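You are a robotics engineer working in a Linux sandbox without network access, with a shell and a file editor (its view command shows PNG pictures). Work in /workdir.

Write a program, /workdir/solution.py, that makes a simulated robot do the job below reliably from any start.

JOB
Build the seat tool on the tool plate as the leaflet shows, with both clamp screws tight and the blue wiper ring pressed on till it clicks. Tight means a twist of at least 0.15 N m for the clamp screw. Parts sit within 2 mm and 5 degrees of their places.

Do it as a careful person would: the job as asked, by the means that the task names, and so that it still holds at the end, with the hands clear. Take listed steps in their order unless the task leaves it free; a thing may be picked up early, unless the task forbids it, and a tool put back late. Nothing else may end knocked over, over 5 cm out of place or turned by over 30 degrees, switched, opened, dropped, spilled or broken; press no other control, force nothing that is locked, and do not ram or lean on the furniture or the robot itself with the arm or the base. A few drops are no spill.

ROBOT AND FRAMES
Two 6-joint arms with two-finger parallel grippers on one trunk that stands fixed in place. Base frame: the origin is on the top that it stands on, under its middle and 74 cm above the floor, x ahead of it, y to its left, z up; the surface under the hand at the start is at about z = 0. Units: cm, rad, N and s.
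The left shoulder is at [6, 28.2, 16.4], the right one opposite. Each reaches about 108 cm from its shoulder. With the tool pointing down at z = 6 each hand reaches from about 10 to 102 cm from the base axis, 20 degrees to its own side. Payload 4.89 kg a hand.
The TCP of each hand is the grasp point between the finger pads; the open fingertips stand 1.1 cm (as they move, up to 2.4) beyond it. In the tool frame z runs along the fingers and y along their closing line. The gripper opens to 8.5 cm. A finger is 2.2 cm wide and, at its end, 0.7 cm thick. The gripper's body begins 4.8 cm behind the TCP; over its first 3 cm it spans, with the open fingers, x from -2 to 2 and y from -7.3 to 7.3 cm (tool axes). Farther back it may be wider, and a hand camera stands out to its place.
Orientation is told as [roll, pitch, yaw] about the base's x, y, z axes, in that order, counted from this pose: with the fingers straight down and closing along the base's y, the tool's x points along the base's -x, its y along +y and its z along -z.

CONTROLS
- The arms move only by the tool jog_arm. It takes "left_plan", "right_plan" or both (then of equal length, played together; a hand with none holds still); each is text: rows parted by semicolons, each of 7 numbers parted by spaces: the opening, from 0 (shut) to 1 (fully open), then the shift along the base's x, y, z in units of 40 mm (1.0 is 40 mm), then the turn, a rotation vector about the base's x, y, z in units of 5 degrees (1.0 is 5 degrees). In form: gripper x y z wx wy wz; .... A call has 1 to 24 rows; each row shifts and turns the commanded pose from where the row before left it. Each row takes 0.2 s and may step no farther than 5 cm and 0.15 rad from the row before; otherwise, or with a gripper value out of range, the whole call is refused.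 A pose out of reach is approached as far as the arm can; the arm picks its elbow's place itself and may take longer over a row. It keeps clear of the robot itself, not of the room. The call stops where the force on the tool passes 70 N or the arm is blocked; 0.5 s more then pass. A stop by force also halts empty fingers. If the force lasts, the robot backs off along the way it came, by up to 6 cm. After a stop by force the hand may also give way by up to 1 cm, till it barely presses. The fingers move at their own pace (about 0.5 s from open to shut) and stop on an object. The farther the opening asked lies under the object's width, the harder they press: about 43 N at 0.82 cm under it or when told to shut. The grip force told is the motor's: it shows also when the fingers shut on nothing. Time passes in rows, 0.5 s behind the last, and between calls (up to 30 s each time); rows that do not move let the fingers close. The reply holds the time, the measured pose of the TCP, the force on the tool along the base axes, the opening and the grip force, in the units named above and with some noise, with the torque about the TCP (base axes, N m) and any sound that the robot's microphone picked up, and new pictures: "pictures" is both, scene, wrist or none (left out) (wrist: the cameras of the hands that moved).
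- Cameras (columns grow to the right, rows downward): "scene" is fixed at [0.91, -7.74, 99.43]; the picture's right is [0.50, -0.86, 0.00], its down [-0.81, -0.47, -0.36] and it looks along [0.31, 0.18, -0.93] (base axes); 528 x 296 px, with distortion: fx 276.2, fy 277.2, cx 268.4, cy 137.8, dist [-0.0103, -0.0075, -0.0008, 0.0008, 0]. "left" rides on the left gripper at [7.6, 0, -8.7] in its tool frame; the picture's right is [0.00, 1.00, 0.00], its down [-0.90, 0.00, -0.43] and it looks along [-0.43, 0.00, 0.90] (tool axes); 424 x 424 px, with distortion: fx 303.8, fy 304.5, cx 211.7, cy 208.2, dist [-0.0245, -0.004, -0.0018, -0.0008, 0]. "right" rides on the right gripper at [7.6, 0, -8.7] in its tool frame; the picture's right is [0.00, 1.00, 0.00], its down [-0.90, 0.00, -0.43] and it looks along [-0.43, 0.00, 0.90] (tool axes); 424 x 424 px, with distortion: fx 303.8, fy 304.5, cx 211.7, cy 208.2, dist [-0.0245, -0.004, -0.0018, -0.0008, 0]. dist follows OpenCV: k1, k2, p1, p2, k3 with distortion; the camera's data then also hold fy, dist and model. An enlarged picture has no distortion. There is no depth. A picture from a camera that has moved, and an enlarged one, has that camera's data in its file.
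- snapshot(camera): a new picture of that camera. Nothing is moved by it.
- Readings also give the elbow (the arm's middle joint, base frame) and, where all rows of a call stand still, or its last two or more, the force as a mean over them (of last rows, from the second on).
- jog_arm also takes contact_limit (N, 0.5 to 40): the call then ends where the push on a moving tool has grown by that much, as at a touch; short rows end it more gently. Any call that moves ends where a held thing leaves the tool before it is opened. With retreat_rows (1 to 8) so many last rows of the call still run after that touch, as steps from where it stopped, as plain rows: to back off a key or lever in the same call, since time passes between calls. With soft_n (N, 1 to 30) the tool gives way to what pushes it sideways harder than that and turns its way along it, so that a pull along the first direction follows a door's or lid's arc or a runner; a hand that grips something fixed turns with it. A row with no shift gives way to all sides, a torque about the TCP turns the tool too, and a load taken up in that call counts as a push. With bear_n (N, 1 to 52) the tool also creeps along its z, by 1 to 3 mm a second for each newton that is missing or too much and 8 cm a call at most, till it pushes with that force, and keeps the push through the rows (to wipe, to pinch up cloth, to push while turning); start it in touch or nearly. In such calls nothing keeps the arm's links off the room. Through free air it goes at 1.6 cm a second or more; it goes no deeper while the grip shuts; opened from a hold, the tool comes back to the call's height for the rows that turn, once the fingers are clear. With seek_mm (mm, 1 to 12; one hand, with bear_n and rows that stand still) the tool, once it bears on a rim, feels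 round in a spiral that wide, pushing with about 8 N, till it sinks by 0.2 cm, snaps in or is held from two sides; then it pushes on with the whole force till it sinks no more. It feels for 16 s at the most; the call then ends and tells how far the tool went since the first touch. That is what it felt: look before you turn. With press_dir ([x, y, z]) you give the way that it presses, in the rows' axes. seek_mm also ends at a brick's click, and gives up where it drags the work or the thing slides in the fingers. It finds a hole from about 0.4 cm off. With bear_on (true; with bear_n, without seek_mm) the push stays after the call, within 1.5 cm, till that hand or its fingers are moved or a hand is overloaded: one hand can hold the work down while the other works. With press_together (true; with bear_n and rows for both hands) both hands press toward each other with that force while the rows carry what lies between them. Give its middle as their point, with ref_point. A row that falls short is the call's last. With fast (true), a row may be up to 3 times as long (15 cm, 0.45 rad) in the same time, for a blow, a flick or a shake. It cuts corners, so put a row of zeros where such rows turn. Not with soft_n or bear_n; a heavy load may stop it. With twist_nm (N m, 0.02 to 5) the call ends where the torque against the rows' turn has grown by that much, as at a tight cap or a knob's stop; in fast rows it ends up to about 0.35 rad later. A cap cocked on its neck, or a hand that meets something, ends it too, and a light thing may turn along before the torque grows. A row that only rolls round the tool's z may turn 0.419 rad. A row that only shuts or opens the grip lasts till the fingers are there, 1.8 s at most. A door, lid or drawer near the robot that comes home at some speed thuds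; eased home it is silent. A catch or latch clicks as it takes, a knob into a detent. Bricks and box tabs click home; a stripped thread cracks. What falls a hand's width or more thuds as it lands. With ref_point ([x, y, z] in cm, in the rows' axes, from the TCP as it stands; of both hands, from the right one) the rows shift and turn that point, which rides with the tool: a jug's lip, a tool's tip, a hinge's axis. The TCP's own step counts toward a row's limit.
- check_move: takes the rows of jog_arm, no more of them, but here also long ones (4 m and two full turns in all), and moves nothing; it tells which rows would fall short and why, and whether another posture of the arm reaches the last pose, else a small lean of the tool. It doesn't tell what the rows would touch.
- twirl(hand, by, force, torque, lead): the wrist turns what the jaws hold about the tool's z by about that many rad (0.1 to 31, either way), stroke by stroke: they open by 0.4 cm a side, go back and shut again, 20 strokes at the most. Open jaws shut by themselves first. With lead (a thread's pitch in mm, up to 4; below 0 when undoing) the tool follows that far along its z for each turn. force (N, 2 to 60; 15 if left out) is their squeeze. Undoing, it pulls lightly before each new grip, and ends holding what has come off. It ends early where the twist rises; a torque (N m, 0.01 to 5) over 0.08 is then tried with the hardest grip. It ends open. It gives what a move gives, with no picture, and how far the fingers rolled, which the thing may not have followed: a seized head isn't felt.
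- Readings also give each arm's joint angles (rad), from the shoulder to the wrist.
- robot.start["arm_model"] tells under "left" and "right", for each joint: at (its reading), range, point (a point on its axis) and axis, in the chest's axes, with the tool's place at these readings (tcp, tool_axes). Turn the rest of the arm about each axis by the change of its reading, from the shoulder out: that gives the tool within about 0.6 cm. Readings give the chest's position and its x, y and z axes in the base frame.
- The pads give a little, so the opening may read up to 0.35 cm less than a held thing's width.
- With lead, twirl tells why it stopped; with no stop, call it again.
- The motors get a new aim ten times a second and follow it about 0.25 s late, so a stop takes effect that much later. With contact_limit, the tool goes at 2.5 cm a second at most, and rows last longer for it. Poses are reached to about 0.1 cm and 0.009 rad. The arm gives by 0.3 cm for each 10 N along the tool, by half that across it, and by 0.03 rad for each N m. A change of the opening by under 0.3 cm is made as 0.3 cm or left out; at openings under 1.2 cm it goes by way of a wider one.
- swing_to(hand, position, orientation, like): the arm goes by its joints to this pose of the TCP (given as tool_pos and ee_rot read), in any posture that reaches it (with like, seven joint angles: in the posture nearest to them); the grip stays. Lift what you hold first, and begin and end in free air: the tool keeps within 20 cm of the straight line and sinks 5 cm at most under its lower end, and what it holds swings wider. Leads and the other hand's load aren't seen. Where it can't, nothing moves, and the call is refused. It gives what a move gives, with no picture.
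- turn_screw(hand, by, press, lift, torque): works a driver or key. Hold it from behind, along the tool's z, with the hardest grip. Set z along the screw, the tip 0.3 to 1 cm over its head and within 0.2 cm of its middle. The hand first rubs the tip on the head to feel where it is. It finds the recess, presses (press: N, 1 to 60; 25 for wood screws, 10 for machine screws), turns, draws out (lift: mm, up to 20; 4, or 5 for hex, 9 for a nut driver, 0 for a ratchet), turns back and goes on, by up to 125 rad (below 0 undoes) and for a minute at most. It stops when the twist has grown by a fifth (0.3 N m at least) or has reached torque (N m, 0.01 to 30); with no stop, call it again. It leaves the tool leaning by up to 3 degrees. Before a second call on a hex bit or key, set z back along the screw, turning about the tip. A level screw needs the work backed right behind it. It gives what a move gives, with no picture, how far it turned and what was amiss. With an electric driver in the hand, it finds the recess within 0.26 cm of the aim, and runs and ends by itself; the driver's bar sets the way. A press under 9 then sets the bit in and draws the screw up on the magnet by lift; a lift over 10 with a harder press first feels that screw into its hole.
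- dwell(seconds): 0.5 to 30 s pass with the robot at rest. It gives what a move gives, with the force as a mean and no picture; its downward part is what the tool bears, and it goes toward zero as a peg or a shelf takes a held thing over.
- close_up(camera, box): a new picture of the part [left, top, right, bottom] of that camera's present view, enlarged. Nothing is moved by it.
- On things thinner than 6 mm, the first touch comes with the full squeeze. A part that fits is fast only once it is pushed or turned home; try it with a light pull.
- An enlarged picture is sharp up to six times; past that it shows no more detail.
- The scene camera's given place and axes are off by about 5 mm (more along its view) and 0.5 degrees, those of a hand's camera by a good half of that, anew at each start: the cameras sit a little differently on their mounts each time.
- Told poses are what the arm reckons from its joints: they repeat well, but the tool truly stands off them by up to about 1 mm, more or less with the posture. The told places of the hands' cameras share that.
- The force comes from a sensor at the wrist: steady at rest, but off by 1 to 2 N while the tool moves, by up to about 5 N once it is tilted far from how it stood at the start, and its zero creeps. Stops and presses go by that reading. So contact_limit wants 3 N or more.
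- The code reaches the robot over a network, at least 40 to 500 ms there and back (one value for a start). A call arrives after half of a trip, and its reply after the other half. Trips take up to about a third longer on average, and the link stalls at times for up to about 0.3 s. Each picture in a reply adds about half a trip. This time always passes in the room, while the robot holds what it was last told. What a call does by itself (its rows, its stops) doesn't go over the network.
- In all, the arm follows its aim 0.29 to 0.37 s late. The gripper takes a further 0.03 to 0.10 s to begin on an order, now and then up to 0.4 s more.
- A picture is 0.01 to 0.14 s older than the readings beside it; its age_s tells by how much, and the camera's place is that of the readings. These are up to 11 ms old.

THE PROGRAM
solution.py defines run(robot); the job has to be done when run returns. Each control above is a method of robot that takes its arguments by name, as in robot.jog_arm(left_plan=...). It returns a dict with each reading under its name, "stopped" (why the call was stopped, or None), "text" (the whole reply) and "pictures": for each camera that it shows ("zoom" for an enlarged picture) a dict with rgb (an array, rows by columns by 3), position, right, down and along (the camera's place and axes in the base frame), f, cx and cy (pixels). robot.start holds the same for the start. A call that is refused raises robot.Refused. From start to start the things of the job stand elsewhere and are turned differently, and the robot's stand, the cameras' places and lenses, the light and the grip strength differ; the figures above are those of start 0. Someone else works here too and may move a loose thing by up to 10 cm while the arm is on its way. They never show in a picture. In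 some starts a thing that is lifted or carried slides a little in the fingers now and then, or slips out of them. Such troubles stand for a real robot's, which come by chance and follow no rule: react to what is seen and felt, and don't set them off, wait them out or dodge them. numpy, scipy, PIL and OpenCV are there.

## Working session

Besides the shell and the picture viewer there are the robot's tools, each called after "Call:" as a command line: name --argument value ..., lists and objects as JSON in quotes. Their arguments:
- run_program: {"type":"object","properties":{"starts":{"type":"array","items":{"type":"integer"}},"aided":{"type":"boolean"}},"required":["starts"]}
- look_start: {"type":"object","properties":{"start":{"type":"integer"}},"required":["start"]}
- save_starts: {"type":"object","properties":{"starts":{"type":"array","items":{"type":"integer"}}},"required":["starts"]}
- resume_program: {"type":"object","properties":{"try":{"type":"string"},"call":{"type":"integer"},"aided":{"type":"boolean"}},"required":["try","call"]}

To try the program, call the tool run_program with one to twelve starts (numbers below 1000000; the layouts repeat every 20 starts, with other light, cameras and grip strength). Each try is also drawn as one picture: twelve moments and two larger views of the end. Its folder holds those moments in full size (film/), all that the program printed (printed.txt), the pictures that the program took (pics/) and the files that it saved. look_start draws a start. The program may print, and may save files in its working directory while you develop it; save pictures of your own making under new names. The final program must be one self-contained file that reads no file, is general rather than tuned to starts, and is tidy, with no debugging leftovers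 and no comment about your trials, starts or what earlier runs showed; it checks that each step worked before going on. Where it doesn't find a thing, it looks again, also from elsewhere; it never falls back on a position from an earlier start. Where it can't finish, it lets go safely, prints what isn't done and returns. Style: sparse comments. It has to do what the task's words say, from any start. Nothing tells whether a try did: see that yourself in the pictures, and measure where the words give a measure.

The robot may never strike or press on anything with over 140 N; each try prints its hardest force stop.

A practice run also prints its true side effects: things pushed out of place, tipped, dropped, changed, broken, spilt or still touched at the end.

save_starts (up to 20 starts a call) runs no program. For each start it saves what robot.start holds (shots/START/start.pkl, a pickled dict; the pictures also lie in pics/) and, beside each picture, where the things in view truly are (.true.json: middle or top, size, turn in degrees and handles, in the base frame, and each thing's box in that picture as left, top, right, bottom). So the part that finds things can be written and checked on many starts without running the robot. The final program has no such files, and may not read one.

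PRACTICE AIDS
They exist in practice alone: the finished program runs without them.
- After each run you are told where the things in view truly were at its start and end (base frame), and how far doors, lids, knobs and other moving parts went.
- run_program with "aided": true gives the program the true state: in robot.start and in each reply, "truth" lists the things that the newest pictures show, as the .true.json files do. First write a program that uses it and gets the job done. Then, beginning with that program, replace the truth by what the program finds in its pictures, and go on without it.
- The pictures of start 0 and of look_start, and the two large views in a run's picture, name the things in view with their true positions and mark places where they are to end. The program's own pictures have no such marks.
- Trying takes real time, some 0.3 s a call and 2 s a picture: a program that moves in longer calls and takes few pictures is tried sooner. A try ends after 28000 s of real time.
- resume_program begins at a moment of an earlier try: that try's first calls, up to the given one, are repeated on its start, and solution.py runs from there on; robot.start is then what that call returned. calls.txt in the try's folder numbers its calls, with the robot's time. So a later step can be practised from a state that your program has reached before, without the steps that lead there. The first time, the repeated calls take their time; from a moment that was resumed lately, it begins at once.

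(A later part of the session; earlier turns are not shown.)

Call:
run_program --starts '[1,9,11,15]' --aided true

```text
start 1: the program ran to its end; ended at 82 s after 28 calls; force stops 0; side effects: none; picture: runs/023_start1/film.png
truly, at the start (base frame, cm): tool plate middle [17.5, 8.2, 1.4], turned 169.0 degrees; bronze guide bush middle [28.3, 22.9, 3.0], turned -87.0 degrees; oval clamp middle [20.9, 30.4, 1.8], turned -87.0 degrees; seat mandrel middle [27.8, -10.5, 4.4], turned -78.0 degrees; pilot pin middle [29.5, -18.3, 3.6], turned -78.0 degrees; brass setting ring middle [22.9, -19.7, 1.6], turned -78.0 degrees; blue wiper ring middle [21.2, -11.9, 1.0], turned -78.0 degrees; seat tool leaflet middle [51.8, -5.8, 13.3], turned -78.0 degrees; yellow hex key middle [28.1, 32.5, 6.2], turned -87.0 degrees; mandrel tray middle [25.4, -15.1, 1.0], turned -78.0 degrees
truly, at the end (base frame, cm): tool plate middle [17.5, 8.2, 1.4], turned 169.0 degrees; bronze guide bush middle [28.3, 22.9, 3.0], turned -87.0 degrees; oval clamp middle [20.9, 30.4, 1.8], turned -87.0 degrees; seat mandrel middle [27.8, -10.5, 4.4], turned -78.0 degrees; pilot pin middle [29.5, -18.3, 3.6], turned -78.0 degrees; brass setting ring middle [22.9, -19.7, 1.6], turned -78.0 degrees; clamp screw middle [23.5, 22.6, 2.0], turned -87.0 degrees; clamp screw middle [19.9, 22.4, 2.0], turned -87.0 degrees; blue wiper ring middle [21.2, -11.9, 1.0], turned -78.0 degrees; mandrel tray middle [25.4, -15.1, 1.0], turned -78.0 degrees; seat tool leaflet middle [51.8, -5.8, 13.3], turned -78.0 degrees
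      #1 t2 [58.83, 42.07, 39.93] F [0.1, -0.2, -0.4] Mz 0.0 gap 8.51 0.0 head pan, tilt: [0.351, 1.065] 
      #2 t4 [55.57, -7.87, 40.01] F [0.0, 0.0, -0.4] Mz -0.01 gap 8.51 0.2 head pan, tilt: [0.351, 1.065] 
#2 t4 take_over right
      #3 t7 [36.09, 24.97, 40.06] F [0.3, 0.1, 0.0] Mz 0.01 gap 8.51 0.0 head pan, tilt: [0.351, 1.065] 
      #4 t10 [35.99, -24.98, 39.99] F [0.3, 0.3, -0.4] Mz 0.0 gap 8.51 0.0 head pan, tilt: [0.351, 1.065] 
      #5 t12 [30.01, 22.0, 59.97] F [0.3, 0.2, -0.3] Mz 0.0 gap 8.51 0.1 head pan, tilt: [0.351, 1.065] 
      #6 t15 [17.0, 17.07, 65.95] F [0.3, -0.5, 0.1] Mz 0.01 gap 8.51 0.0 head pan, tilt: [0.351, 1.065] 
      #7 t16 [36.01, -24.96, 39.97] F [0.1, 0.2, -0.2] Mz 0.0 gap 8.51 0.1 head pan, tilt: [0.351, 1.065] 
      #9 t19 [25.71, -4.02, 36.03] F [0.3, -0.6, -0.1] Mz 0.01 gap 8.51 0.0 head pan, tilt: [0.351, 1.065] 
    ov0 search m 0.87 [17.64 7.91 0.19 y-11.1 t0.0] true-est [-0.14  0.29 -0.19] tilt 0
      #12 t33 [17.65, 7.83, 20.75] F [0.5, -0.3, 0.1] Mz -0.01 gap 8.51 0.1 head pan, tilt: [0.351, 1.065] 
    ov1 learn_mount m 0.84 [17.71 8.03 0.19 y-11.1 t0.1] true-est [-0.21  0.17 -0.19] tilt 0
      #15 t36 [16.0, 13.38, 26.77] F [0.1, -0.2, -0.4] Mz -0.01 gap 8.51 0.1 head pan, tilt: [0.351, 1.065] 
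    ov2 learn_mount m 0.87 [17.50 7.94 0.22 y-11.1 t0.0] true-est [ 0.    0.26 -0.22] tilt 0
      #18 t39 [19.52, 11.4, 18.86] F [-0.8, -0.4, 0.3] Mz 0.02 gap 8.51 0.1 head pan, tilt: [0.351, 1.065] 
    ov3 learn_mount m 0.87 [17.55 8.01 0.24 y-11.1 t0.1] true-est [-0.05  0.19 -0.24] tilt 0
      #21 t43 [17.67, 7.95, 20.85] F [0.4, 0.1, -0.4] Mz 0.0 gap 8.51 0.2 head pan, tilt: [0.351, 1.065] 
    ov4 learn_mount m 0.88 [17.33 8.08 0.20 y-11.1 t0.1] true-est [ 0.17  0.12 -0.2 ] tilt 0
    mount [0.08 0.11 0.26] [ 0.3  -0.16 -0.77] [17.54 8.15 0.00 y-11.0 t0.0] 0.01
      #24 t47 [25.7, 16.9, 35.98] F [0.1, 0.1, -0.3] Mz -0.01 gap 8.51 0.0 head pan, tilt: [0.351, 1.065] 
    ov5 search m 0.60 [24.46 27.81 -0.11 y-86.7 t0.0] 
      #27 t82 [25.67, -24.92, 36.02] F [-0.1, 0.5, 0.2] Mz 0.0 gap 8.51 0.0 head pan, tilt: [0.351, 1.065] 
    ov6 search m 0.62 [25.40 -15.15 -0.05 y-78.2 t0.0] 
END 28 81.70 127.48 9561.58 9861.25

start 9: the program ran to its end; ended at 79 s after 28 calls; force stops 0; side effects: none; picture: runs/023_start9/film.png
truly, at the start (base frame, cm): tool plate middle [31.9, -11.0, 1.4], turned 77.0 degrees; bronze guide bush middle [28.6, 5.8, 3.0], turned -90.0 degrees; oval clamp middle [21.6, 13.8, 1.8], turned -90.0 degrees; seat mandrel middle [28.3, -28.9, 4.4], turned -96.0 degrees; blue wiper ring middle [21.6, -28.2, 1.0], turned -96.0 degrees; seat tool leaflet middle [50.6, -12.6, 13.3], turned -90.0 degrees; yellow hex key middle [29.0, 15.4, 6.2], turned -90.0 degrees; mandrel tray middle [24.5, -32.5, 1.0], turned -96.0 degrees
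truly, at the end (base frame, cm): tool plate middle [31.9, -11.0, 1.4], turned 77.0 degrees; bronze guide bush middle [28.6, 5.8, 3.0], turned -90.0 degrees; oval clamp middle [21.6, 13.8, 1.8], turned -90.0 degrees; seat mandrel middle [28.3, -28.9, 4.4], turned -96.0 degrees; pilot pin middle [27.5, -36.8, 3.6], turned -96.0 degrees; brass setting ring middle [20.8, -36.1, 1.6], turned -96.0 degrees; clamp screw middle [23.8, 5.8, 2.0], turned -90.0 degrees; clamp screw middle [20.2, 5.8, 2.0], turned -90.0 degrees; blue wiper ring middle [21.6, -28.2, 1.0], turned -96.0 degrees; mandrel tray middle [24.5, -32.5, 1.0], turned -96.0 degrees; seat tool leaflet middle [50.6, -12.6, 13.3], turned -90.0 degrees
      #1 t2 [56.05, 2.56, 40.03] F [0.0, -0.1, -0.2] Mz 0.0 gap 8.53 0.0 head pan, tilt: [-0.241, 1.03] 
      #2 t3 [51.99, -45.02, 39.99] F [0.2, -0.4, 0.5] Mz -0.01 gap 8.53 0.1 head pan, tilt: [-0.241, 1.03] 
#2 t3 take_over right
      #3 t6 [36.02, 24.98, 40.02] F [-0.4, -0.2, -0.2] Mz 0.0 gap 8.53 0.1 head pan, tilt: [-0.241, 1.03] 
      #4 t9 [35.96, -25.02, 39.99] F [0.5, -1.0, 0.5] Mz -0.02 gap 8.53 0.0 head pan, tilt: [-0.241, 1.03] 
      #5 t12 [30.01, 22.04, 59.97] F [0.5, -0.3, -0.2] Mz -0.01 gap 8.53 0.0 head pan, tilt: [-0.241, 1.03] 
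      #6 t14 [17.03, 17.0, 65.97] F [0.0, -0.5, 0.5] Mz 0.0 gap 8.53 0.2 head pan, tilt: [-0.241, 1.03] 
      #7 t15 [35.98, -25.03, 39.99] F [0.4, -0.9, 0.5] Mz -0.03 gap 8.53 0.0 head pan, tilt: [-0.241, 1.03] 
      #9 t18 [25.79, -3.94, 36.04] F [0.8, -0.2, -0.6] Mz -0.01 gap 8.53 0.0 head pan, tilt: [-0.241, 1.03] 
    ov0 search m 0.88 [31.64 -10.92 -0.18 y77.0 t0.0] true-est [ 0.26 -0.08  0.18] tilt 0
      #12 t31 [31.7, -10.92, 20.76] F [-0.3, 0.6, 0.0] Mz -0.01 gap 8.53 0.1 head pan, tilt: [-0.241, 1.03] 
    ov1 learn_mount m 0.83 [31.70 -10.93 -0.32 y77.0 t0.3] true-est [ 0.19 -0.08  0.32] tilt 0
      #15 t34 [32.95, -5.39, 26.79] F [0.9, -1.1, -0.1] Mz -0.01 gap 8.53 0.0 head pan, tilt: [-0.241, 1.03] 
    ov2 learn_mount m 0.86 [31.91 -10.78 -0.33 y77.1 t0.0] true-est [-0.01 -0.22  0.33] tilt 0
      #18 t36 [35.05, -8.87, 18.8] F [0.6, -0.9, -0.6] Mz -0.09 gap 8.53 0.0 head pan, tilt: [-0.241, 1.03] 
    ov3 learn_mount m 0.84 [31.79 -10.89 -0.40 y76.9 t0.1] true-est [ 0.11 -0.11  0.4 ] tilt 0
      #21 t40 [31.62, -11.0, 20.76] F [1.1, -0.2, 0.0] Mz -0.03 gap 8.53 0.1 head pan, tilt: [-0.241, 1.03] 
    ov4 learn_mount m 0.87 [32.08 -10.93 -0.33 y77.0 t0.3] true-est [-0.18 -0.06  0.33] tilt 0
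    mount [-0.    0.08 -0.34] [ 1.72 -5.84 -0.01] [31.89 -11.02 -0.01 y76.9 t0.0] 0.03
      #24 t44 [25.76, 17.11, 36.09] F [0.7, -0.3, 0.3] Mz -0.01 gap 8.53 0.2 head pan, tilt: [-0.241, 1.03] 
    ov5 search m 0.62 [25.01 10.94 -0.02 y-90.0 t0.0] 
      #27 t79 [25.73, -24.99, 35.86] F [0.7, 0.7, -0.3] Mz -0.02 gap 8.53 0.1 head pan, tilt: [-0.241, 1.03] 
    ov6 search m 0.62 [24.58 -32.57 -0.00 y-95.8 t0.0] 
END 28 78.70 128.38 9562.09 9859.49

start 11: the program ran to its end; ended at 78 s after 28 calls; force stops 0; side effects: none; picture: runs/023_start11/film.png
truly, at the start (base frame, cm): tool plate middle [26.0, 3.9, 1.4], turned -7.0 degrees; bronze guide bush middle [32.6, 24.6, 3.0], turned -120.0 degrees; oval clamp middle [30.5, 35.0, 1.8], turned -120.0 degrees; seat mandrel middle [33.7, -11.7, 4.4], turned -101.0 degrees; pilot pin middle [32.2, -19.6, 3.6], turned -101.0 degrees; brass setting ring middle [25.5, -18.3, 1.6], turned -101.0 degrees; blue wiper ring middle [27.0, -10.5, 1.0], turned -101.0 degrees; yellow hex key middle [37.7, 32.7, 6.2], turned -120.0 degrees; seat tool leaflet middle [58.5, -1.0, 13.3], turned -97.0 degrees; bush tray middle [32.1, 30.9, 2.4], turned -120.0 degrees; mandrel tray middle [29.6, -15.0, 1.0], turned -101.0 degrees
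truly, at the end (base frame, cm): tool plate middle [26.0, 3.9, 1.4], turned -7.0 degrees; bronze guide bush middle [32.6, 24.6, 3.0], turned -120.0 degrees; oval clamp middle [30.5, 35.0, 1.8], turned -120.0 degrees; seat mandrel middle [33.7, -11.7, 4.4], turned -101.0 degrees; pilot pin middle [32.2, -19.6, 3.6], turned -101.0 degrees; brass setting ring middle [25.5, -18.3, 1.6], turned -101.0 degrees; clamp screw middle [28.5, 27.0, 2.0], turned -120.0 degrees; clamp screw middle [25.3, 28.8, 2.0], turned -120.0 degrees; blue wiper ring middle [27.0, -10.5, 1.0], turned -101.0 degrees; mandrel tray middle [29.6, -15.0, 1.0], turned -101.0 degrees
#2 t3 take_over right
    ov0 search m 0.89 [25.94 3.67 -0.06 y-7.1 t0.0] true-est [0.06 0.23 0.06] tilt 0
    ov1 learn_mount m 0.84 [25.99 3.78 -0.12 y-7.1 t0.1] true-est [0.01 0.13 0.12] tilt 0
    ov2 learn_mount m 0.87 [25.85 3.82 -0.06 y-7.1 t0.1] true-est [0.15 0.08 0.06] tilt 0
    ov3 learn_mount m 0.86 [25.87 3.82 -0.05 y-7.1 t0.1] true-est [0.13 0.08 0.05] tilt 0
    ov4 learn_mount m 0.89 [25.83 3.97 -0.08 y-7.1 t0.1] true-est [ 0.17 -0.07  0.08] tilt 0
    mount [-0.09  0.13  0.02] [-0.44  2.14 -1.41] [25.97 3.91 -0.05 y-7.0 t0.0] 0.02
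    ov5 search m 0.62 [32.00 30.87 -0.15 y-119.4 t0.0] 
    ov6 search m 0.59 [29.55 -15.11 -0.06 y-100.5 t0.0] 
END 28 78.00 126.39 9561.23 9860.91

start 15: the program ran to its end; ended at 87 s after 28 calls; force stops 0; side effects: none; picture: runs/023_start15/film.png
truly, at the start (base frame, cm): tool plate middle [23.7, 0.7, 1.4], turned 148.0 degrees; bronze guide bush middle [23.6, 15.8, 3.0], turned -90.0 degrees; oval clamp middle [16.6, 23.8, 1.8], turned -90.0 degrees; seat mandrel middle [23.0, -18.0, 4.4], turned -92.0 degrees; pilot pin middle [22.6, -26.0, 3.6], turned -92.0 degrees; brass setting ring middle [15.8, -25.7, 1.6], turned -92.0 degrees; blue wiper ring middle [16.2, -17.7, 1.0], turned -92.0 degrees; seat tool leaflet middle [49.2, -0.5, 13.3], turned -95.0 degrees; yellow hex key middle [24.0, 25.4, 6.2], turned -90.0 degrees; mandrel tray middle [19.4, -21.8, 1.0], turned -92.0 degrees; bush tray middle [20.0, 21.0, 2.4], turned -90.0 degrees
truly, at the end (base frame, cm): tool plate middle [23.7, 0.7, 1.4], turned 148.0 degrees; bronze guide bush middle [23.6, 15.8, 3.0], turned -90.0 degrees; oval clamp middle [16.6, 23.8, 1.8], turned -90.0 degrees; seat mandrel middle [23.0, -18.0, 4.4], turned -92.0 degrees; pilot pin middle [22.6, -26.0, 3.6], turned -92.0 degrees; brass setting ring middle [15.8, -25.7, 1.6], turned -92.0 degrees; clamp screw middle [18.8, 15.8, 2.0], turned -90.0 degrees; clamp screw middle [15.2, 15.8, 2.0], turned -90.0 degrees; blue wiper ring middle [16.2, -17.7, 1.0], turned -92.0 degrees; mandrel tray middle [19.4, -21.8, 1.0], turned -92.0 degrees; seat tool leaflet middle [49.2, -0.5, 13.3], turned -95.0 degrees
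#2 t4 take_over right
    ov0 search m 0.92 [24.03 -0.05 0.21 y-31.5 t0.0] true-est [-0.33  0.75 -0.21] tilt 0
    ov1 learn_mount m 0.85 [24.20 0.22 0.25 y-31.5 t0.3] true-est [-0.5   0.48 -0.25] tilt 0
    ov2 learn_mount m 0.89 [23.65 -0.01 0.28 y-31.6 t0.3] true-est [ 0.05  0.71 -0.28] tilt 0
    ov3 learn_mount m 0.86 [23.72 0.13 0.43 y-31.5 t0.2] true-est [-0.02  0.56 -0.43] tilt 0
    ov4 learn_mount m 0.89 [23.20 0.45 0.28 y-31.6 t0.1] true-est [ 0.5   0.25 -0.28] tilt 0
    mount [0.14 0.29 0.45] [-2.09  3.91  2.42] [23.76 0.58 -0.01 y-31.6 t0.0] 0.01
    ov5 search m 0.67 [20.08 20.90 -0.15 y-89.9 t0.0] 
    ov6 search m 0.69 [19.41 -21.98 -0.06 y-92.2 t0.0] 
END 28 85.90 126.05 9561.06 9834.29
```

```bash
cd /workdir; cat dev/vision.py; cat dev/mk.sh
```

```text
"""Builds the seat tool: bush, clamp, two screws, wiper ring, mandrel, pilot pin, setting ring.

Lengths are in cm. Things are found by fitting their edges in the hand cameras' pictures.
"""
import math

import cv2
import numpy as np
from scipy.ndimage import maximum_filter
from scipy.optimize import least_squares
from scipy.spatial.transform import Rotation

UP = np.array([0.0, 0.0, 1.0])


def unit(v):
    return v / (np.linalg.norm(v, axis=-1, keepdims=True) + 1e-12)


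def turn(rotvec):
    return Rotation.from_rotvec(np.asarray(rotvec, float)).as_matrix()


def rotvec(matrix):
    return Rotation.from_matrix(matrix).as_rotvec()


def wrap(angle, period=2 * math.pi):
    return (angle + period / 2) % period - period / 2


def righting(axis, goal=UP):
    """The shortest turn that brings axis onto goal."""
    across = np.cross(axis, goal)
    return turn(unit(across) * math.atan2(np.linalg.norm(across), axis @ goal))


class Pose:
    def __init__(self, p=(0, 0, 0), R=None, yaw=0.0):
        self.p = np.array(p, float)
        self.R = turn(UP * yaw) if R is None else R

    def __call__(self, points):
        return np.asarray(points, float) @ self.R.T + self.p

    def __matmul__(self, other):
        return Pose(self(other.p), self.R @ other.R)

    def inverse(self):
        return Pose(-self.R.T @ self.p, self.R.T)

    def shifted(self, step):
        return Pose(self.p + step, self.R)

    @property
    def yaw(self):
        return math.atan2(self.R[1, 0] - self.R[0, 1], self.R[0, 0] + self.R[1, 1])

    @property
    def axis(self):
        return self.R[:, 2]

    @property
    def tilt(self):
        return math.acos(np.clip(self.R[2, 2], -1, 1))


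# ---------------------------------------------------------------- shapes

def circle(r, z, x=0.0, y=0.0, spacing=0.16):
    n = int(np.clip(2 * math.pi * r / spacing, 16, 56))
    a = (np.arange(n) + 0.5) * 2 * math.pi / n
    out = np.stack([np.cos(a), np.sin(a), 0 * a], 1)
    return r * out + [x, y, z], np.cross(UP, out)


def line(a, b, spacing=0.16):
    a, b = np.array(a, float), np.array(b, float)
    n = max(2, round(np.linalg.norm(b - a) / spacing))
    return a + (np.arange(n)[:, None] + 0.5) / n * (b - a), np.tile(unit(b - a), (n, 1))


def hull(discs):
    """The outline of a band drawn round discs (x, y, r)."""
    points = np.concatenate([circle(r, 0, x, y, 0.02)[0][:, :2] for x, y, r in discs])
    return cv2.convexHull(points.astype(np.float32))[:, 0].astype(float)


def rounded(half_x, half_y, r):
    return hull([(i * (half_x - r), j * (half_y - r), r) for i in (-1, 1) for j in (-1, 1)])


def loop(outline, z, spacing):
    closed = np.vstack([outline, outline[:1]])
    run = np.r_[0, np.cumsum(np.linalg.norm(np.diff(closed, axis=0), axis=1))]
    s = np.arange(0, run[-1], spacing)

    def at(s):
        return np.stack([np.interp(s % run[-1], run, closed[:, k]) for k in (0, 1)] + [0 * s + z], 1)
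    return at(s), unit(at(s + 0.05) - at(s - 0.05))


def joined(curves):
    return np.concatenate([c[0] for c in curves]), np.concatenate([c[1] for c in curves])


class Shape:
    """A body with its foot at the origin: its edges, and the room that it fills."""
    period = 0.0
    RAY = np.r_[np.arange(0.06, 0.7, 0.05), np.arange(0.7, 9, 0.15)]
    CELL = 0.02

    def hides(self, points, eye):
        ray = points[:, None] + self.RAY[:, None] * unit(eye - points)[:, None]
        return self.fills(ray).any(1)

    def edges(self, eye):
        points, tangents = self.curves(eye)
        seen = ~self.hides(points, eye)
        return points[seen], tangents[seen]

    def corners(self):
        return np.concatenate([self.curves(np.array(eye, float))[0] for eye in ((99, 0, 9), (0, 99, 9))])

    def paint(self, polygon, origin):
        cells = np.round((np.array(polygon) - origin) / self.CELL).astype(np.int32)
        grid = np.zeros(cells.max(0)[::-1] + 4, np.uint8)
        cv2.fillPoly(grid, [cells], 1)
        self.grid, self.origin = cv2.erode(grid, np.ones((3, 3), np.uint8)) > 0, origin

    def painted(self, a, b):
        rows, cols = self.grid.shape
        return self.grid[np.clip(np.rint((b - self.origin[1]) / self.CELL).astype(int), 0, rows - 1),
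                         np.clip(np.rint((a - self.origin[0]) / self.CELL).astype(int), 0, cols - 1)]


class Lathe(Shape):
    """A turned part, from its section (r, z), which runs up the outside and down the bore."""

    def __init__(self, section, plain=()):
        self.section = np.array(section, float)
        self.radius, self.height = self.section.max(0)
        self.paint([(r if r else -0.06, z) for r, z in section], np.array([-0.1, -0.1]))
        self.rims = joined([circle(r, z) for i, (r, z) in enumerate(section) if r and i not in plain])

    def fills(self, points):
        return self.painted(np.hypot(points[..., 0], points[..., 1]), points[..., 2])

    def curves(self, eye):
        found = [self.rims]
        heading, away = math.atan2(eye[1], eye[0]), math.hypot(eye[0], eye[1])
        for (r0, z0), (r1, z1) in zip(self.section, self.section[1:]):
            if z1 - z0 > 0.4:
                cosine = (r0 + (r1 - r0) * (eye[2] - z0) / (z1 - z0)) / (away + 1e-9)
                if abs(cosine) < 0.8:
                    for a in (heading - math.acos(cosine), heading + math.acos(cosine)):
                        c, s = math.cos(a), math.sin(a)
                        found.append(line([r0 * c, r0 * s, z0], [r1 * c, r1 * s, z1], 0.1))
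        return joined(found)


class Slab(Shape):
    """A flat part, from its outline, its holes (x, y, r, chamfer) and its thickness."""
    period = math.pi

    def __init__(self, outline, holes, height, spacing, underside=True):
        self.height, self.holes = height, holes
        self.radius = np.linalg.norm(outline, axis=1).max()
        self.paint(outline, outline.min(0) - 0.1)
        found = [loop(outline, height, spacing)]
        if underside:
            found.append(loop(outline, 0.0, 2 * spacing))
        for x, y, r, chamfer in holes:
            found.append(circle(r, height - chamfer, x, y, spacing))
            if chamfer > 0.07:
                found.append(circle(r + chamfer, height, x, y, spacing))
        self.rims = joined(found)

    def fills(self, points):
        x, y, z = np.moveaxis(points, -1, 0)
        inside = self.painted(x, y) & (z > 0.02) & (z < self.height - 0.02)
        for hx, hy, r, chamfer in self.holes:
            inside &= np.hypot(x - hx, y - hy) > r + 0.02 + np.maximum(0, z - self.height + chamfer)
        return inside

    def curves(self, eye):
        return self.rims


class Bar(Shape):
    """A box with rounded edges, which shows only by its silhouette."""
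    period = math.pi

    def __init__(self, half, r):
        self.core, self.r = np.array(half) - r, r
        self.radius, self.height = half[0], 2 * half[2]
        self.middle = UP * half[2]

    def fills(self, points):
        return np.linalg.norm(np.maximum(abs(points - self.middle) - self.core, 0), axis=-1) < self.r - 0.03

    def curves(self, eye):
        sight = unit(self.middle - eye)
        across = righting(UP, sight)
        corners = self.middle + self.core * (2 * np.array(list(np.ndindex(2, 2, 2))) - 1)
        points = np.concatenate([corner + circle(self.r, 0, spacing=0.05)[0] @ righting(UP, unit(corner - eye)).T
                                 for corner in corners])
        local = (points - eye) @ across
        rim = points[cv2.convexHull((local[:, :2] / local[:, 2:]).astype(np.float32), returnPoints=False)[:, 0]]
        return joined([line(a, b) if np.linalg.norm(b - a) > 0.3 else (a[None], unit(b - c)[None])
                       for c, a, b in zip(np.roll(rim, 1, 0), rim, np.roll(rim, -1, 0))])


class Group(Shape):
    """Shapes at fixed poses to each other; those in screens only hide the others."""

    def __init__(self, members, screens=(), period=2 * math.pi):
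        self.members, self.screens, self.period = list(members), list(screens), period
        self.radius = max(np.linalg.norm(pose.p[:2]) + shape.radius for shape, pose in members)
        self.height = max(pose.p[2] + shape.height for shape, pose in members)

    def fills(self, points):
        return np.any([shape.fills(pose.inverse()(points)) for shape, pose in self.members + self.screens], 0)

    def curves(self, eye):
        found = []
        for shape, pose in self.members:
            points, tangents = shape.curves(pose.inverse()(eye))
            found.append((pose(points), tangents @ pose.R.T))
        return joined(found)


class Stretched(Shape):
    def __init__(self, shape, scale):
        self.shape, self.scale = shape, np.array(scale, float)
        self.radius, self.height = shape.radius * self.scale[:2].max(), shape.height

    def fills(self, points):
        return self.shape.fills(points / self.scale)

    def curves(self, eye):
        points, tangents = self.shape.curves(eye / self.scale)
        return points * self.scale, unit(tangents * self.scale)


SCREW_X = 3.87
PLATE = Slab(rounded(8.0, 5.2, 0.55),
             [(0, 0, 2.03, 0.1)] + [(i * SCREW_X, 0, 0.42, 0.05) for i in (-1, 1)]
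             + [(i * 6.6, j * 3.8, 0.45, 0.05) for i in (-1, 1) for j in (-1, 1)], 2.8, 0.3, underside=False)
CLAMP = Slab(hull([(0, 0, 2.85), (-SCREW_X, 0, 1.17), (SCREW_X, 0, 1.17)]),
             [(0, 0, 2.02, 0.08)] + [(i * SCREW_X, 0, 0.44, 0.04) for i in (-1, 1)], 1.0, 0.18)
BUSH = Lathe([(1.41, 0), (1.9, 0), (2.0, 0.1), (2.0, 2.0), (2.4, 2.0), (2.4, 2.5), (2.0, 2.5), (2.0, 4.3),
              (1.89, 4.41), (1.75, 4.41), (1.75, 4.9), (1.66, 5.0), (1.51, 5.0), (1.41, 4.9)], plain=(0, 1, 3, 9))
SCREW = Lathe([(0, 0), (0.33, 0), (0.4, 0.07), (0.4, 2.2), (0.65, 2.2), (0.65, 2.96), (0.61, 3.0),
               (0.34, 3.0), (0.32, 2.55), (0, 2.55)], plain=(1, 3, 6, 8))
WIPER = Lathe([(1.76, 0), (2.2, 0), (2.2, 0.85), (2.05, 1.0), (1.53, 1.0), (1.43, 0.9), (1.43, 0.6), (1.76, 0.6)],
              plain=(0, 6, 7))
MANDREL = Lathe([(0, 0), (1.28, 0), (1.39, 0.11), (1.39, 6.0), (1.8, 6.0), (1.8, 7.0), (1.3, 7.0), (1.3, 7.7),
                 (1.2, 7.8), (0.8, 7.8), (0.71, 7.71), (0.71, 5.8), (0, 5.8)], plain=(1, 3, 11))
PIN = Lathe([(0, 0), (0.6, 0), (0.7, 0.1), (0.7, 3.43), (0.55, 3.6), (0.35, 3.6), (0.35, 5.5), (0.18, 6.2), (0, 6.2)],
            plain=(1, 5, 6))
RING = Lathe([(1.31, 0), (1.7, 0), (1.7, 0.75), (1.65, 0.8), (1.4, 0.8), (1.31, 0.71)], plain=(3,))
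HANDLE = Bar((4.15, 0.8, 0.9), 0.42)
SHAFT = Lathe([(0, 0), (0.31, 0), (0.31, 9.6), (0, 9.6)], plain=(2,))
KEY = Group([(HANDLE, Pose([0, 0, 9.6])), (SHAFT, Pose())], period=math.pi)
TRAY = Group([(Slab(rounded(9.5, 7.5, 0.9), [], 0.0, 0.3, underside=False), Pose([0, 0, 1.1]))])


def sleeve(inner, outer, height):
    return Lathe([(inner, 0), (outer, 0), (outer, height), (inner, height)], plain=(0,))


# ---------------------------------------------------------------- pictures

class View:
    """A picture without distortion; mount is the camera's true pose in its told frame."""

    def __init__(self, picture, mount):
        axes = np.array([picture["right"], picture["down"], picture["along"]], float).T
        self.told = Pose(picture["position"], Rotation.from_matrix(axes).as_matrix())
        self.camera = self.told @ mount
        self.f, self.centre = picture["f"], np.array([picture["cx"], picture["cy"]])
        self.rgb = picture["rgb"]
        self.size = np.array(self.rgb.shape[1::-1])
        toned = 255 * (self.rgb.astype(np.float32) / 255) ** 0.7
        self.image = cv2.GaussianBlur(toned, (0, 0), 0.9)
        gx, gy = (cv2.Sobel(self.image, -1, *order) / 8 for order in ((1, 0), (0, 1)))
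        self.field = np.stack([(gx * gx - gy * gy).sum(2), (2 * gx * gy).sum(2)], -1)
        power = np.linalg.norm(self.field, axis=2, keepdims=True)
        self.faint = 1.5 + 1.5 * math.sqrt(np.percentile(power, 35))
        self.field /= power + self.faint ** 2
        self.free = np.zeros(self.rgb.shape[:2], np.uint8)
        self.free[4:-4, 4:-4] = 1

    def cover(self, points):
        """Leaves out the part of the picture that a body with these corners hides."""
        rim = cv2.convexHull(np.clip(self.project(points), -9999, 9999).astype(np.int32))
        cv2.fillConvexPoly(self.free, rim, 0)
        self.field *= self.free[..., None]

    def project(self, points, camera=None):
        camera = camera or self.camera
        local = (points - camera.p) @ camera.R
        return local[..., :2] / np.maximum(local[..., 2:], 0.1) * self.f + self.centre

    def scale(self, point):
        return self.f / ((point - self.camera.p) @ self.camera.axis)

    def shows(self, pixels):
        at = np.clip(pixels, 0, self.size - 1).astype(int)
        return self.free[at[:, 1], at[:, 0]] > 0

    def outline(self, shape, pose):
        """The edge points of a shape that should show, their pixels and their normals there."""
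        points, tangents = shape.edges(pose.inverse()(self.camera.p))
        pixels = self.project(pose(points))
        along = unit(self.project(pose(points + 0.01 * tangents)) - pixels)
        return points, pixels, along[:, ::-1] * [1, -1]

    def nearest_edges(self, pixels, normals, reach):
        steps = np.arange(-reach - 1, reach + 1.01, 0.5)
        at = (pixels[:, None] + steps[:, None] * normals[:, None]).astype(np.float32)
        colours = cv2.remap(self.image, at[..., 0], at[..., 1], cv2.INTER_LINEAR, borderMode=cv2.BORDER_REPLICATE)
        slope = np.linalg.norm(colours[:, 2:] - colours[:, :-2], axis=2)
        before, here, after, steps = slope[:, :-2], slope[:, 1:-1], slope[:, 2:], steps[2:-2]
        peaks = np.sqrt(here) * (here >= before) * (here >= after) * np.exp(-0.7 * (steps / reach) ** 2)
        best = np.arange(len(pixels)), peaks.argmax(1)
        bend = np.minimum(before[best] - 2 * here[best] + after[best], -1e-6)
        offset = steps[best[1]] + 0.25 * np.clip((before[best] - after[best]) / bend, -1, 1)
        weight = (peaks[best] > 0) * here[best] ** 2 / (here[best] ** 2 + self.faint ** 2)
        return offset, weight * self.shows(pixels)

    def match(self, shape, pose):
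        """The share of a shape's edges that the picture bears out."""
        _, pixels, normals = self.outline(shape, pose)
        shown = self.shows(pixels)
        if shown.sum() < 12:
            return 0.0
        offset, weight = self.nearest_edges(pixels, normals, 3)
        at = np.clip(np.rint(pixels + offset[:, None] * normals).astype(int), 0, self.size - 1)
        agree = (unit(self.field[at[:, 1], at[:, 0]]) * doubled(normals)).sum(1)
        slack = max(1.0, 0.03 * self.scale(pose.p))
        good = weight * np.clip(2.5 * agree - 1.4, 0, 1) * np.exp(-0.5 * (offset / slack) ** 2)
        return good.sum() / max(shown.sum(), 0.5 * len(shown))


def doubled(normals):
    return np.stack([normals[:, 0] ** 2 - normals[:, 1] ** 2, 2 * normals[:, 0] * normals[:, 1]], 1)


def fit(views, shape, pose, spread, reach=4.0):
    """Moves a shape onto the edges in the views; spread is the doubt of x, y, z and of the turns about them."""
    spread = np.array(spread, float) + 1e-6
    start, pivot = pose, pose([0, 0, 0.8 * shape.height])

    def posed(x):
        R = turn(x[3:])
        return Pose(pivot + x[:3] + R @ (start.p - pivot), R @ start.R)

    x = np.zeros(6)
    for width in (reach, reach, 0.6 * reach + 0.8, 0.3 * reach + 1.4, 2.0, 2.0):
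        pairs = []
        for view in views:
            points, pixels, normals = view.outline(shape, posed(x))
            if len(points):
                offset, weight = view.nearest_edges(pixels, normals, width)
                pairs.append((view, points, pixels + offset[:, None] * normals, normals, weight))
        if not pairs:
            break

        def misses(x):
            pose = posed(x)
            return np.concatenate([((view.project(pose(points)) - goal) * normals).sum(1)
                                   for view, points, goal, normals, _ in pairs])
        weights = np.concatenate([pair[4] for pair in pairs])
        for _ in range(3):
            miss = misses(x)
            slopes = np.stack([(misses(x + 1e-4 * e) - miss) / 1e-4 for e in np.eye(6)], 1)
            w = 0.3 * weights / (1 + (miss / (0.3 * width)) ** 2)
            x = x - np.linalg.solve(slopes.T @ (slopes * w[:, None]) + np.diag(spread ** -2),
                                    slopes.T @ (w * miss) + x / spread ** 2)
    return posed(x)


def scan(view, shape, poses, reach, axes=((1, 0, 0), (0, 1, 0)), keep=6, grain=2.5):
    """The likeliest of the poses, each shifted by up to reach along two axes."""
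    axes = np.array(axes, float)
    step = grain / view.scale(poses[0].p)
    field = cv2.GaussianBlur(view.field, (0, 0), 0.5 * grain)
    field[[0, -1]] = field[:, [0, -1]] = 0
    tiles = math.ceil(reach / max(2.5, 0.6 * shape.radius))
    side = math.ceil(2 * reach / tiles / step)
    offsets = (np.arange(tiles * side) + 0.5) * step - tiles * side * step / 2
    shifts = offsets[:, None, None] * axes[0] + offsets[None, :, None] * axes[1]
    scores = np.zeros((len(poses),) + shifts.shape[:2])
    for k, pose in enumerate(poses):
        for i, j in np.ndindex(tiles, tiles):
            tile = np.s_[i * side:(i + 1) * side, j * side:(j + 1) * side]
            points, pixels, normals = view.outline(shape, pose.shifted(shifts[tile].mean((0, 1))))
            if len(points) < 12:
                continue
            some = np.linspace(0, len(points) - 1, min(len(points), 150)).astype(int)
            at = view.project(pose(points[some]) + shifts[tile].reshape(-1, 1, 3)).astype(np.float32)
            seen = cv2.remap(field, at[..., 0], at[..., 1], cv2.INTER_LINEAR, borderMode=cv2.BORDER_REPLICATE)
            scores[k][tile] = (seen * doubled(normals[some])).sum(2).mean(1).reshape(side, side)
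    peaks = np.argwhere(scores == maximum_filter(scores, 3))
    peaks = sorted(peaks, key=lambda peak: -scores[tuple(peak)])[:keep]
    return [poses[k].shifted(shifts[i, j]) for k, i, j in peaks]


def best_fit(view, shape, guesses, spread, reach=4.0):
    fits = [fit([view], shape, guess, spread, reach) for guess in guesses]
    return max(((view.match(shape, pose), pose) for pose in fits), key=lambda found: found[0])


def locate(view, shape, near, reach, swing=0.0, spread=None, grain=2.5, keep=6):
    """The match and pose of a shape that stands within reach of near, turned by up to swing."""
    step = 1.5 * grain / view.scale(near.p) / shape.radius
    swing = min(swing, shape.period / 2)
    yaws = np.linspace(-swing, swing, 2 * math.ceil(swing / step) + 1)
    poses = [Pose(near.p, turn(UP * yaw) @ near.R) for yaw in yaws]
    spread = spread or [0.3, 0.3, 0.03, 0, 0, 0.1 * bool(shape.period)]
    return best_fit(view, shape, scan(view, shape, poses, reach, keep=keep, grain=grain), spread, 1.6 * grain)
#!/bin/sh
# usage: mk.sh [extra files]   (practice build);  mk.sh final
cd /workdir/dev
if [ "$1" = final ]; then cat vision.py motion.py job.py > ../solution.py; else cat vision.py motion.py job.py debug.py "$@" > ../solution.py; fi
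python -m py_compile ../solution.py && rm -rf ../__pycache__
```

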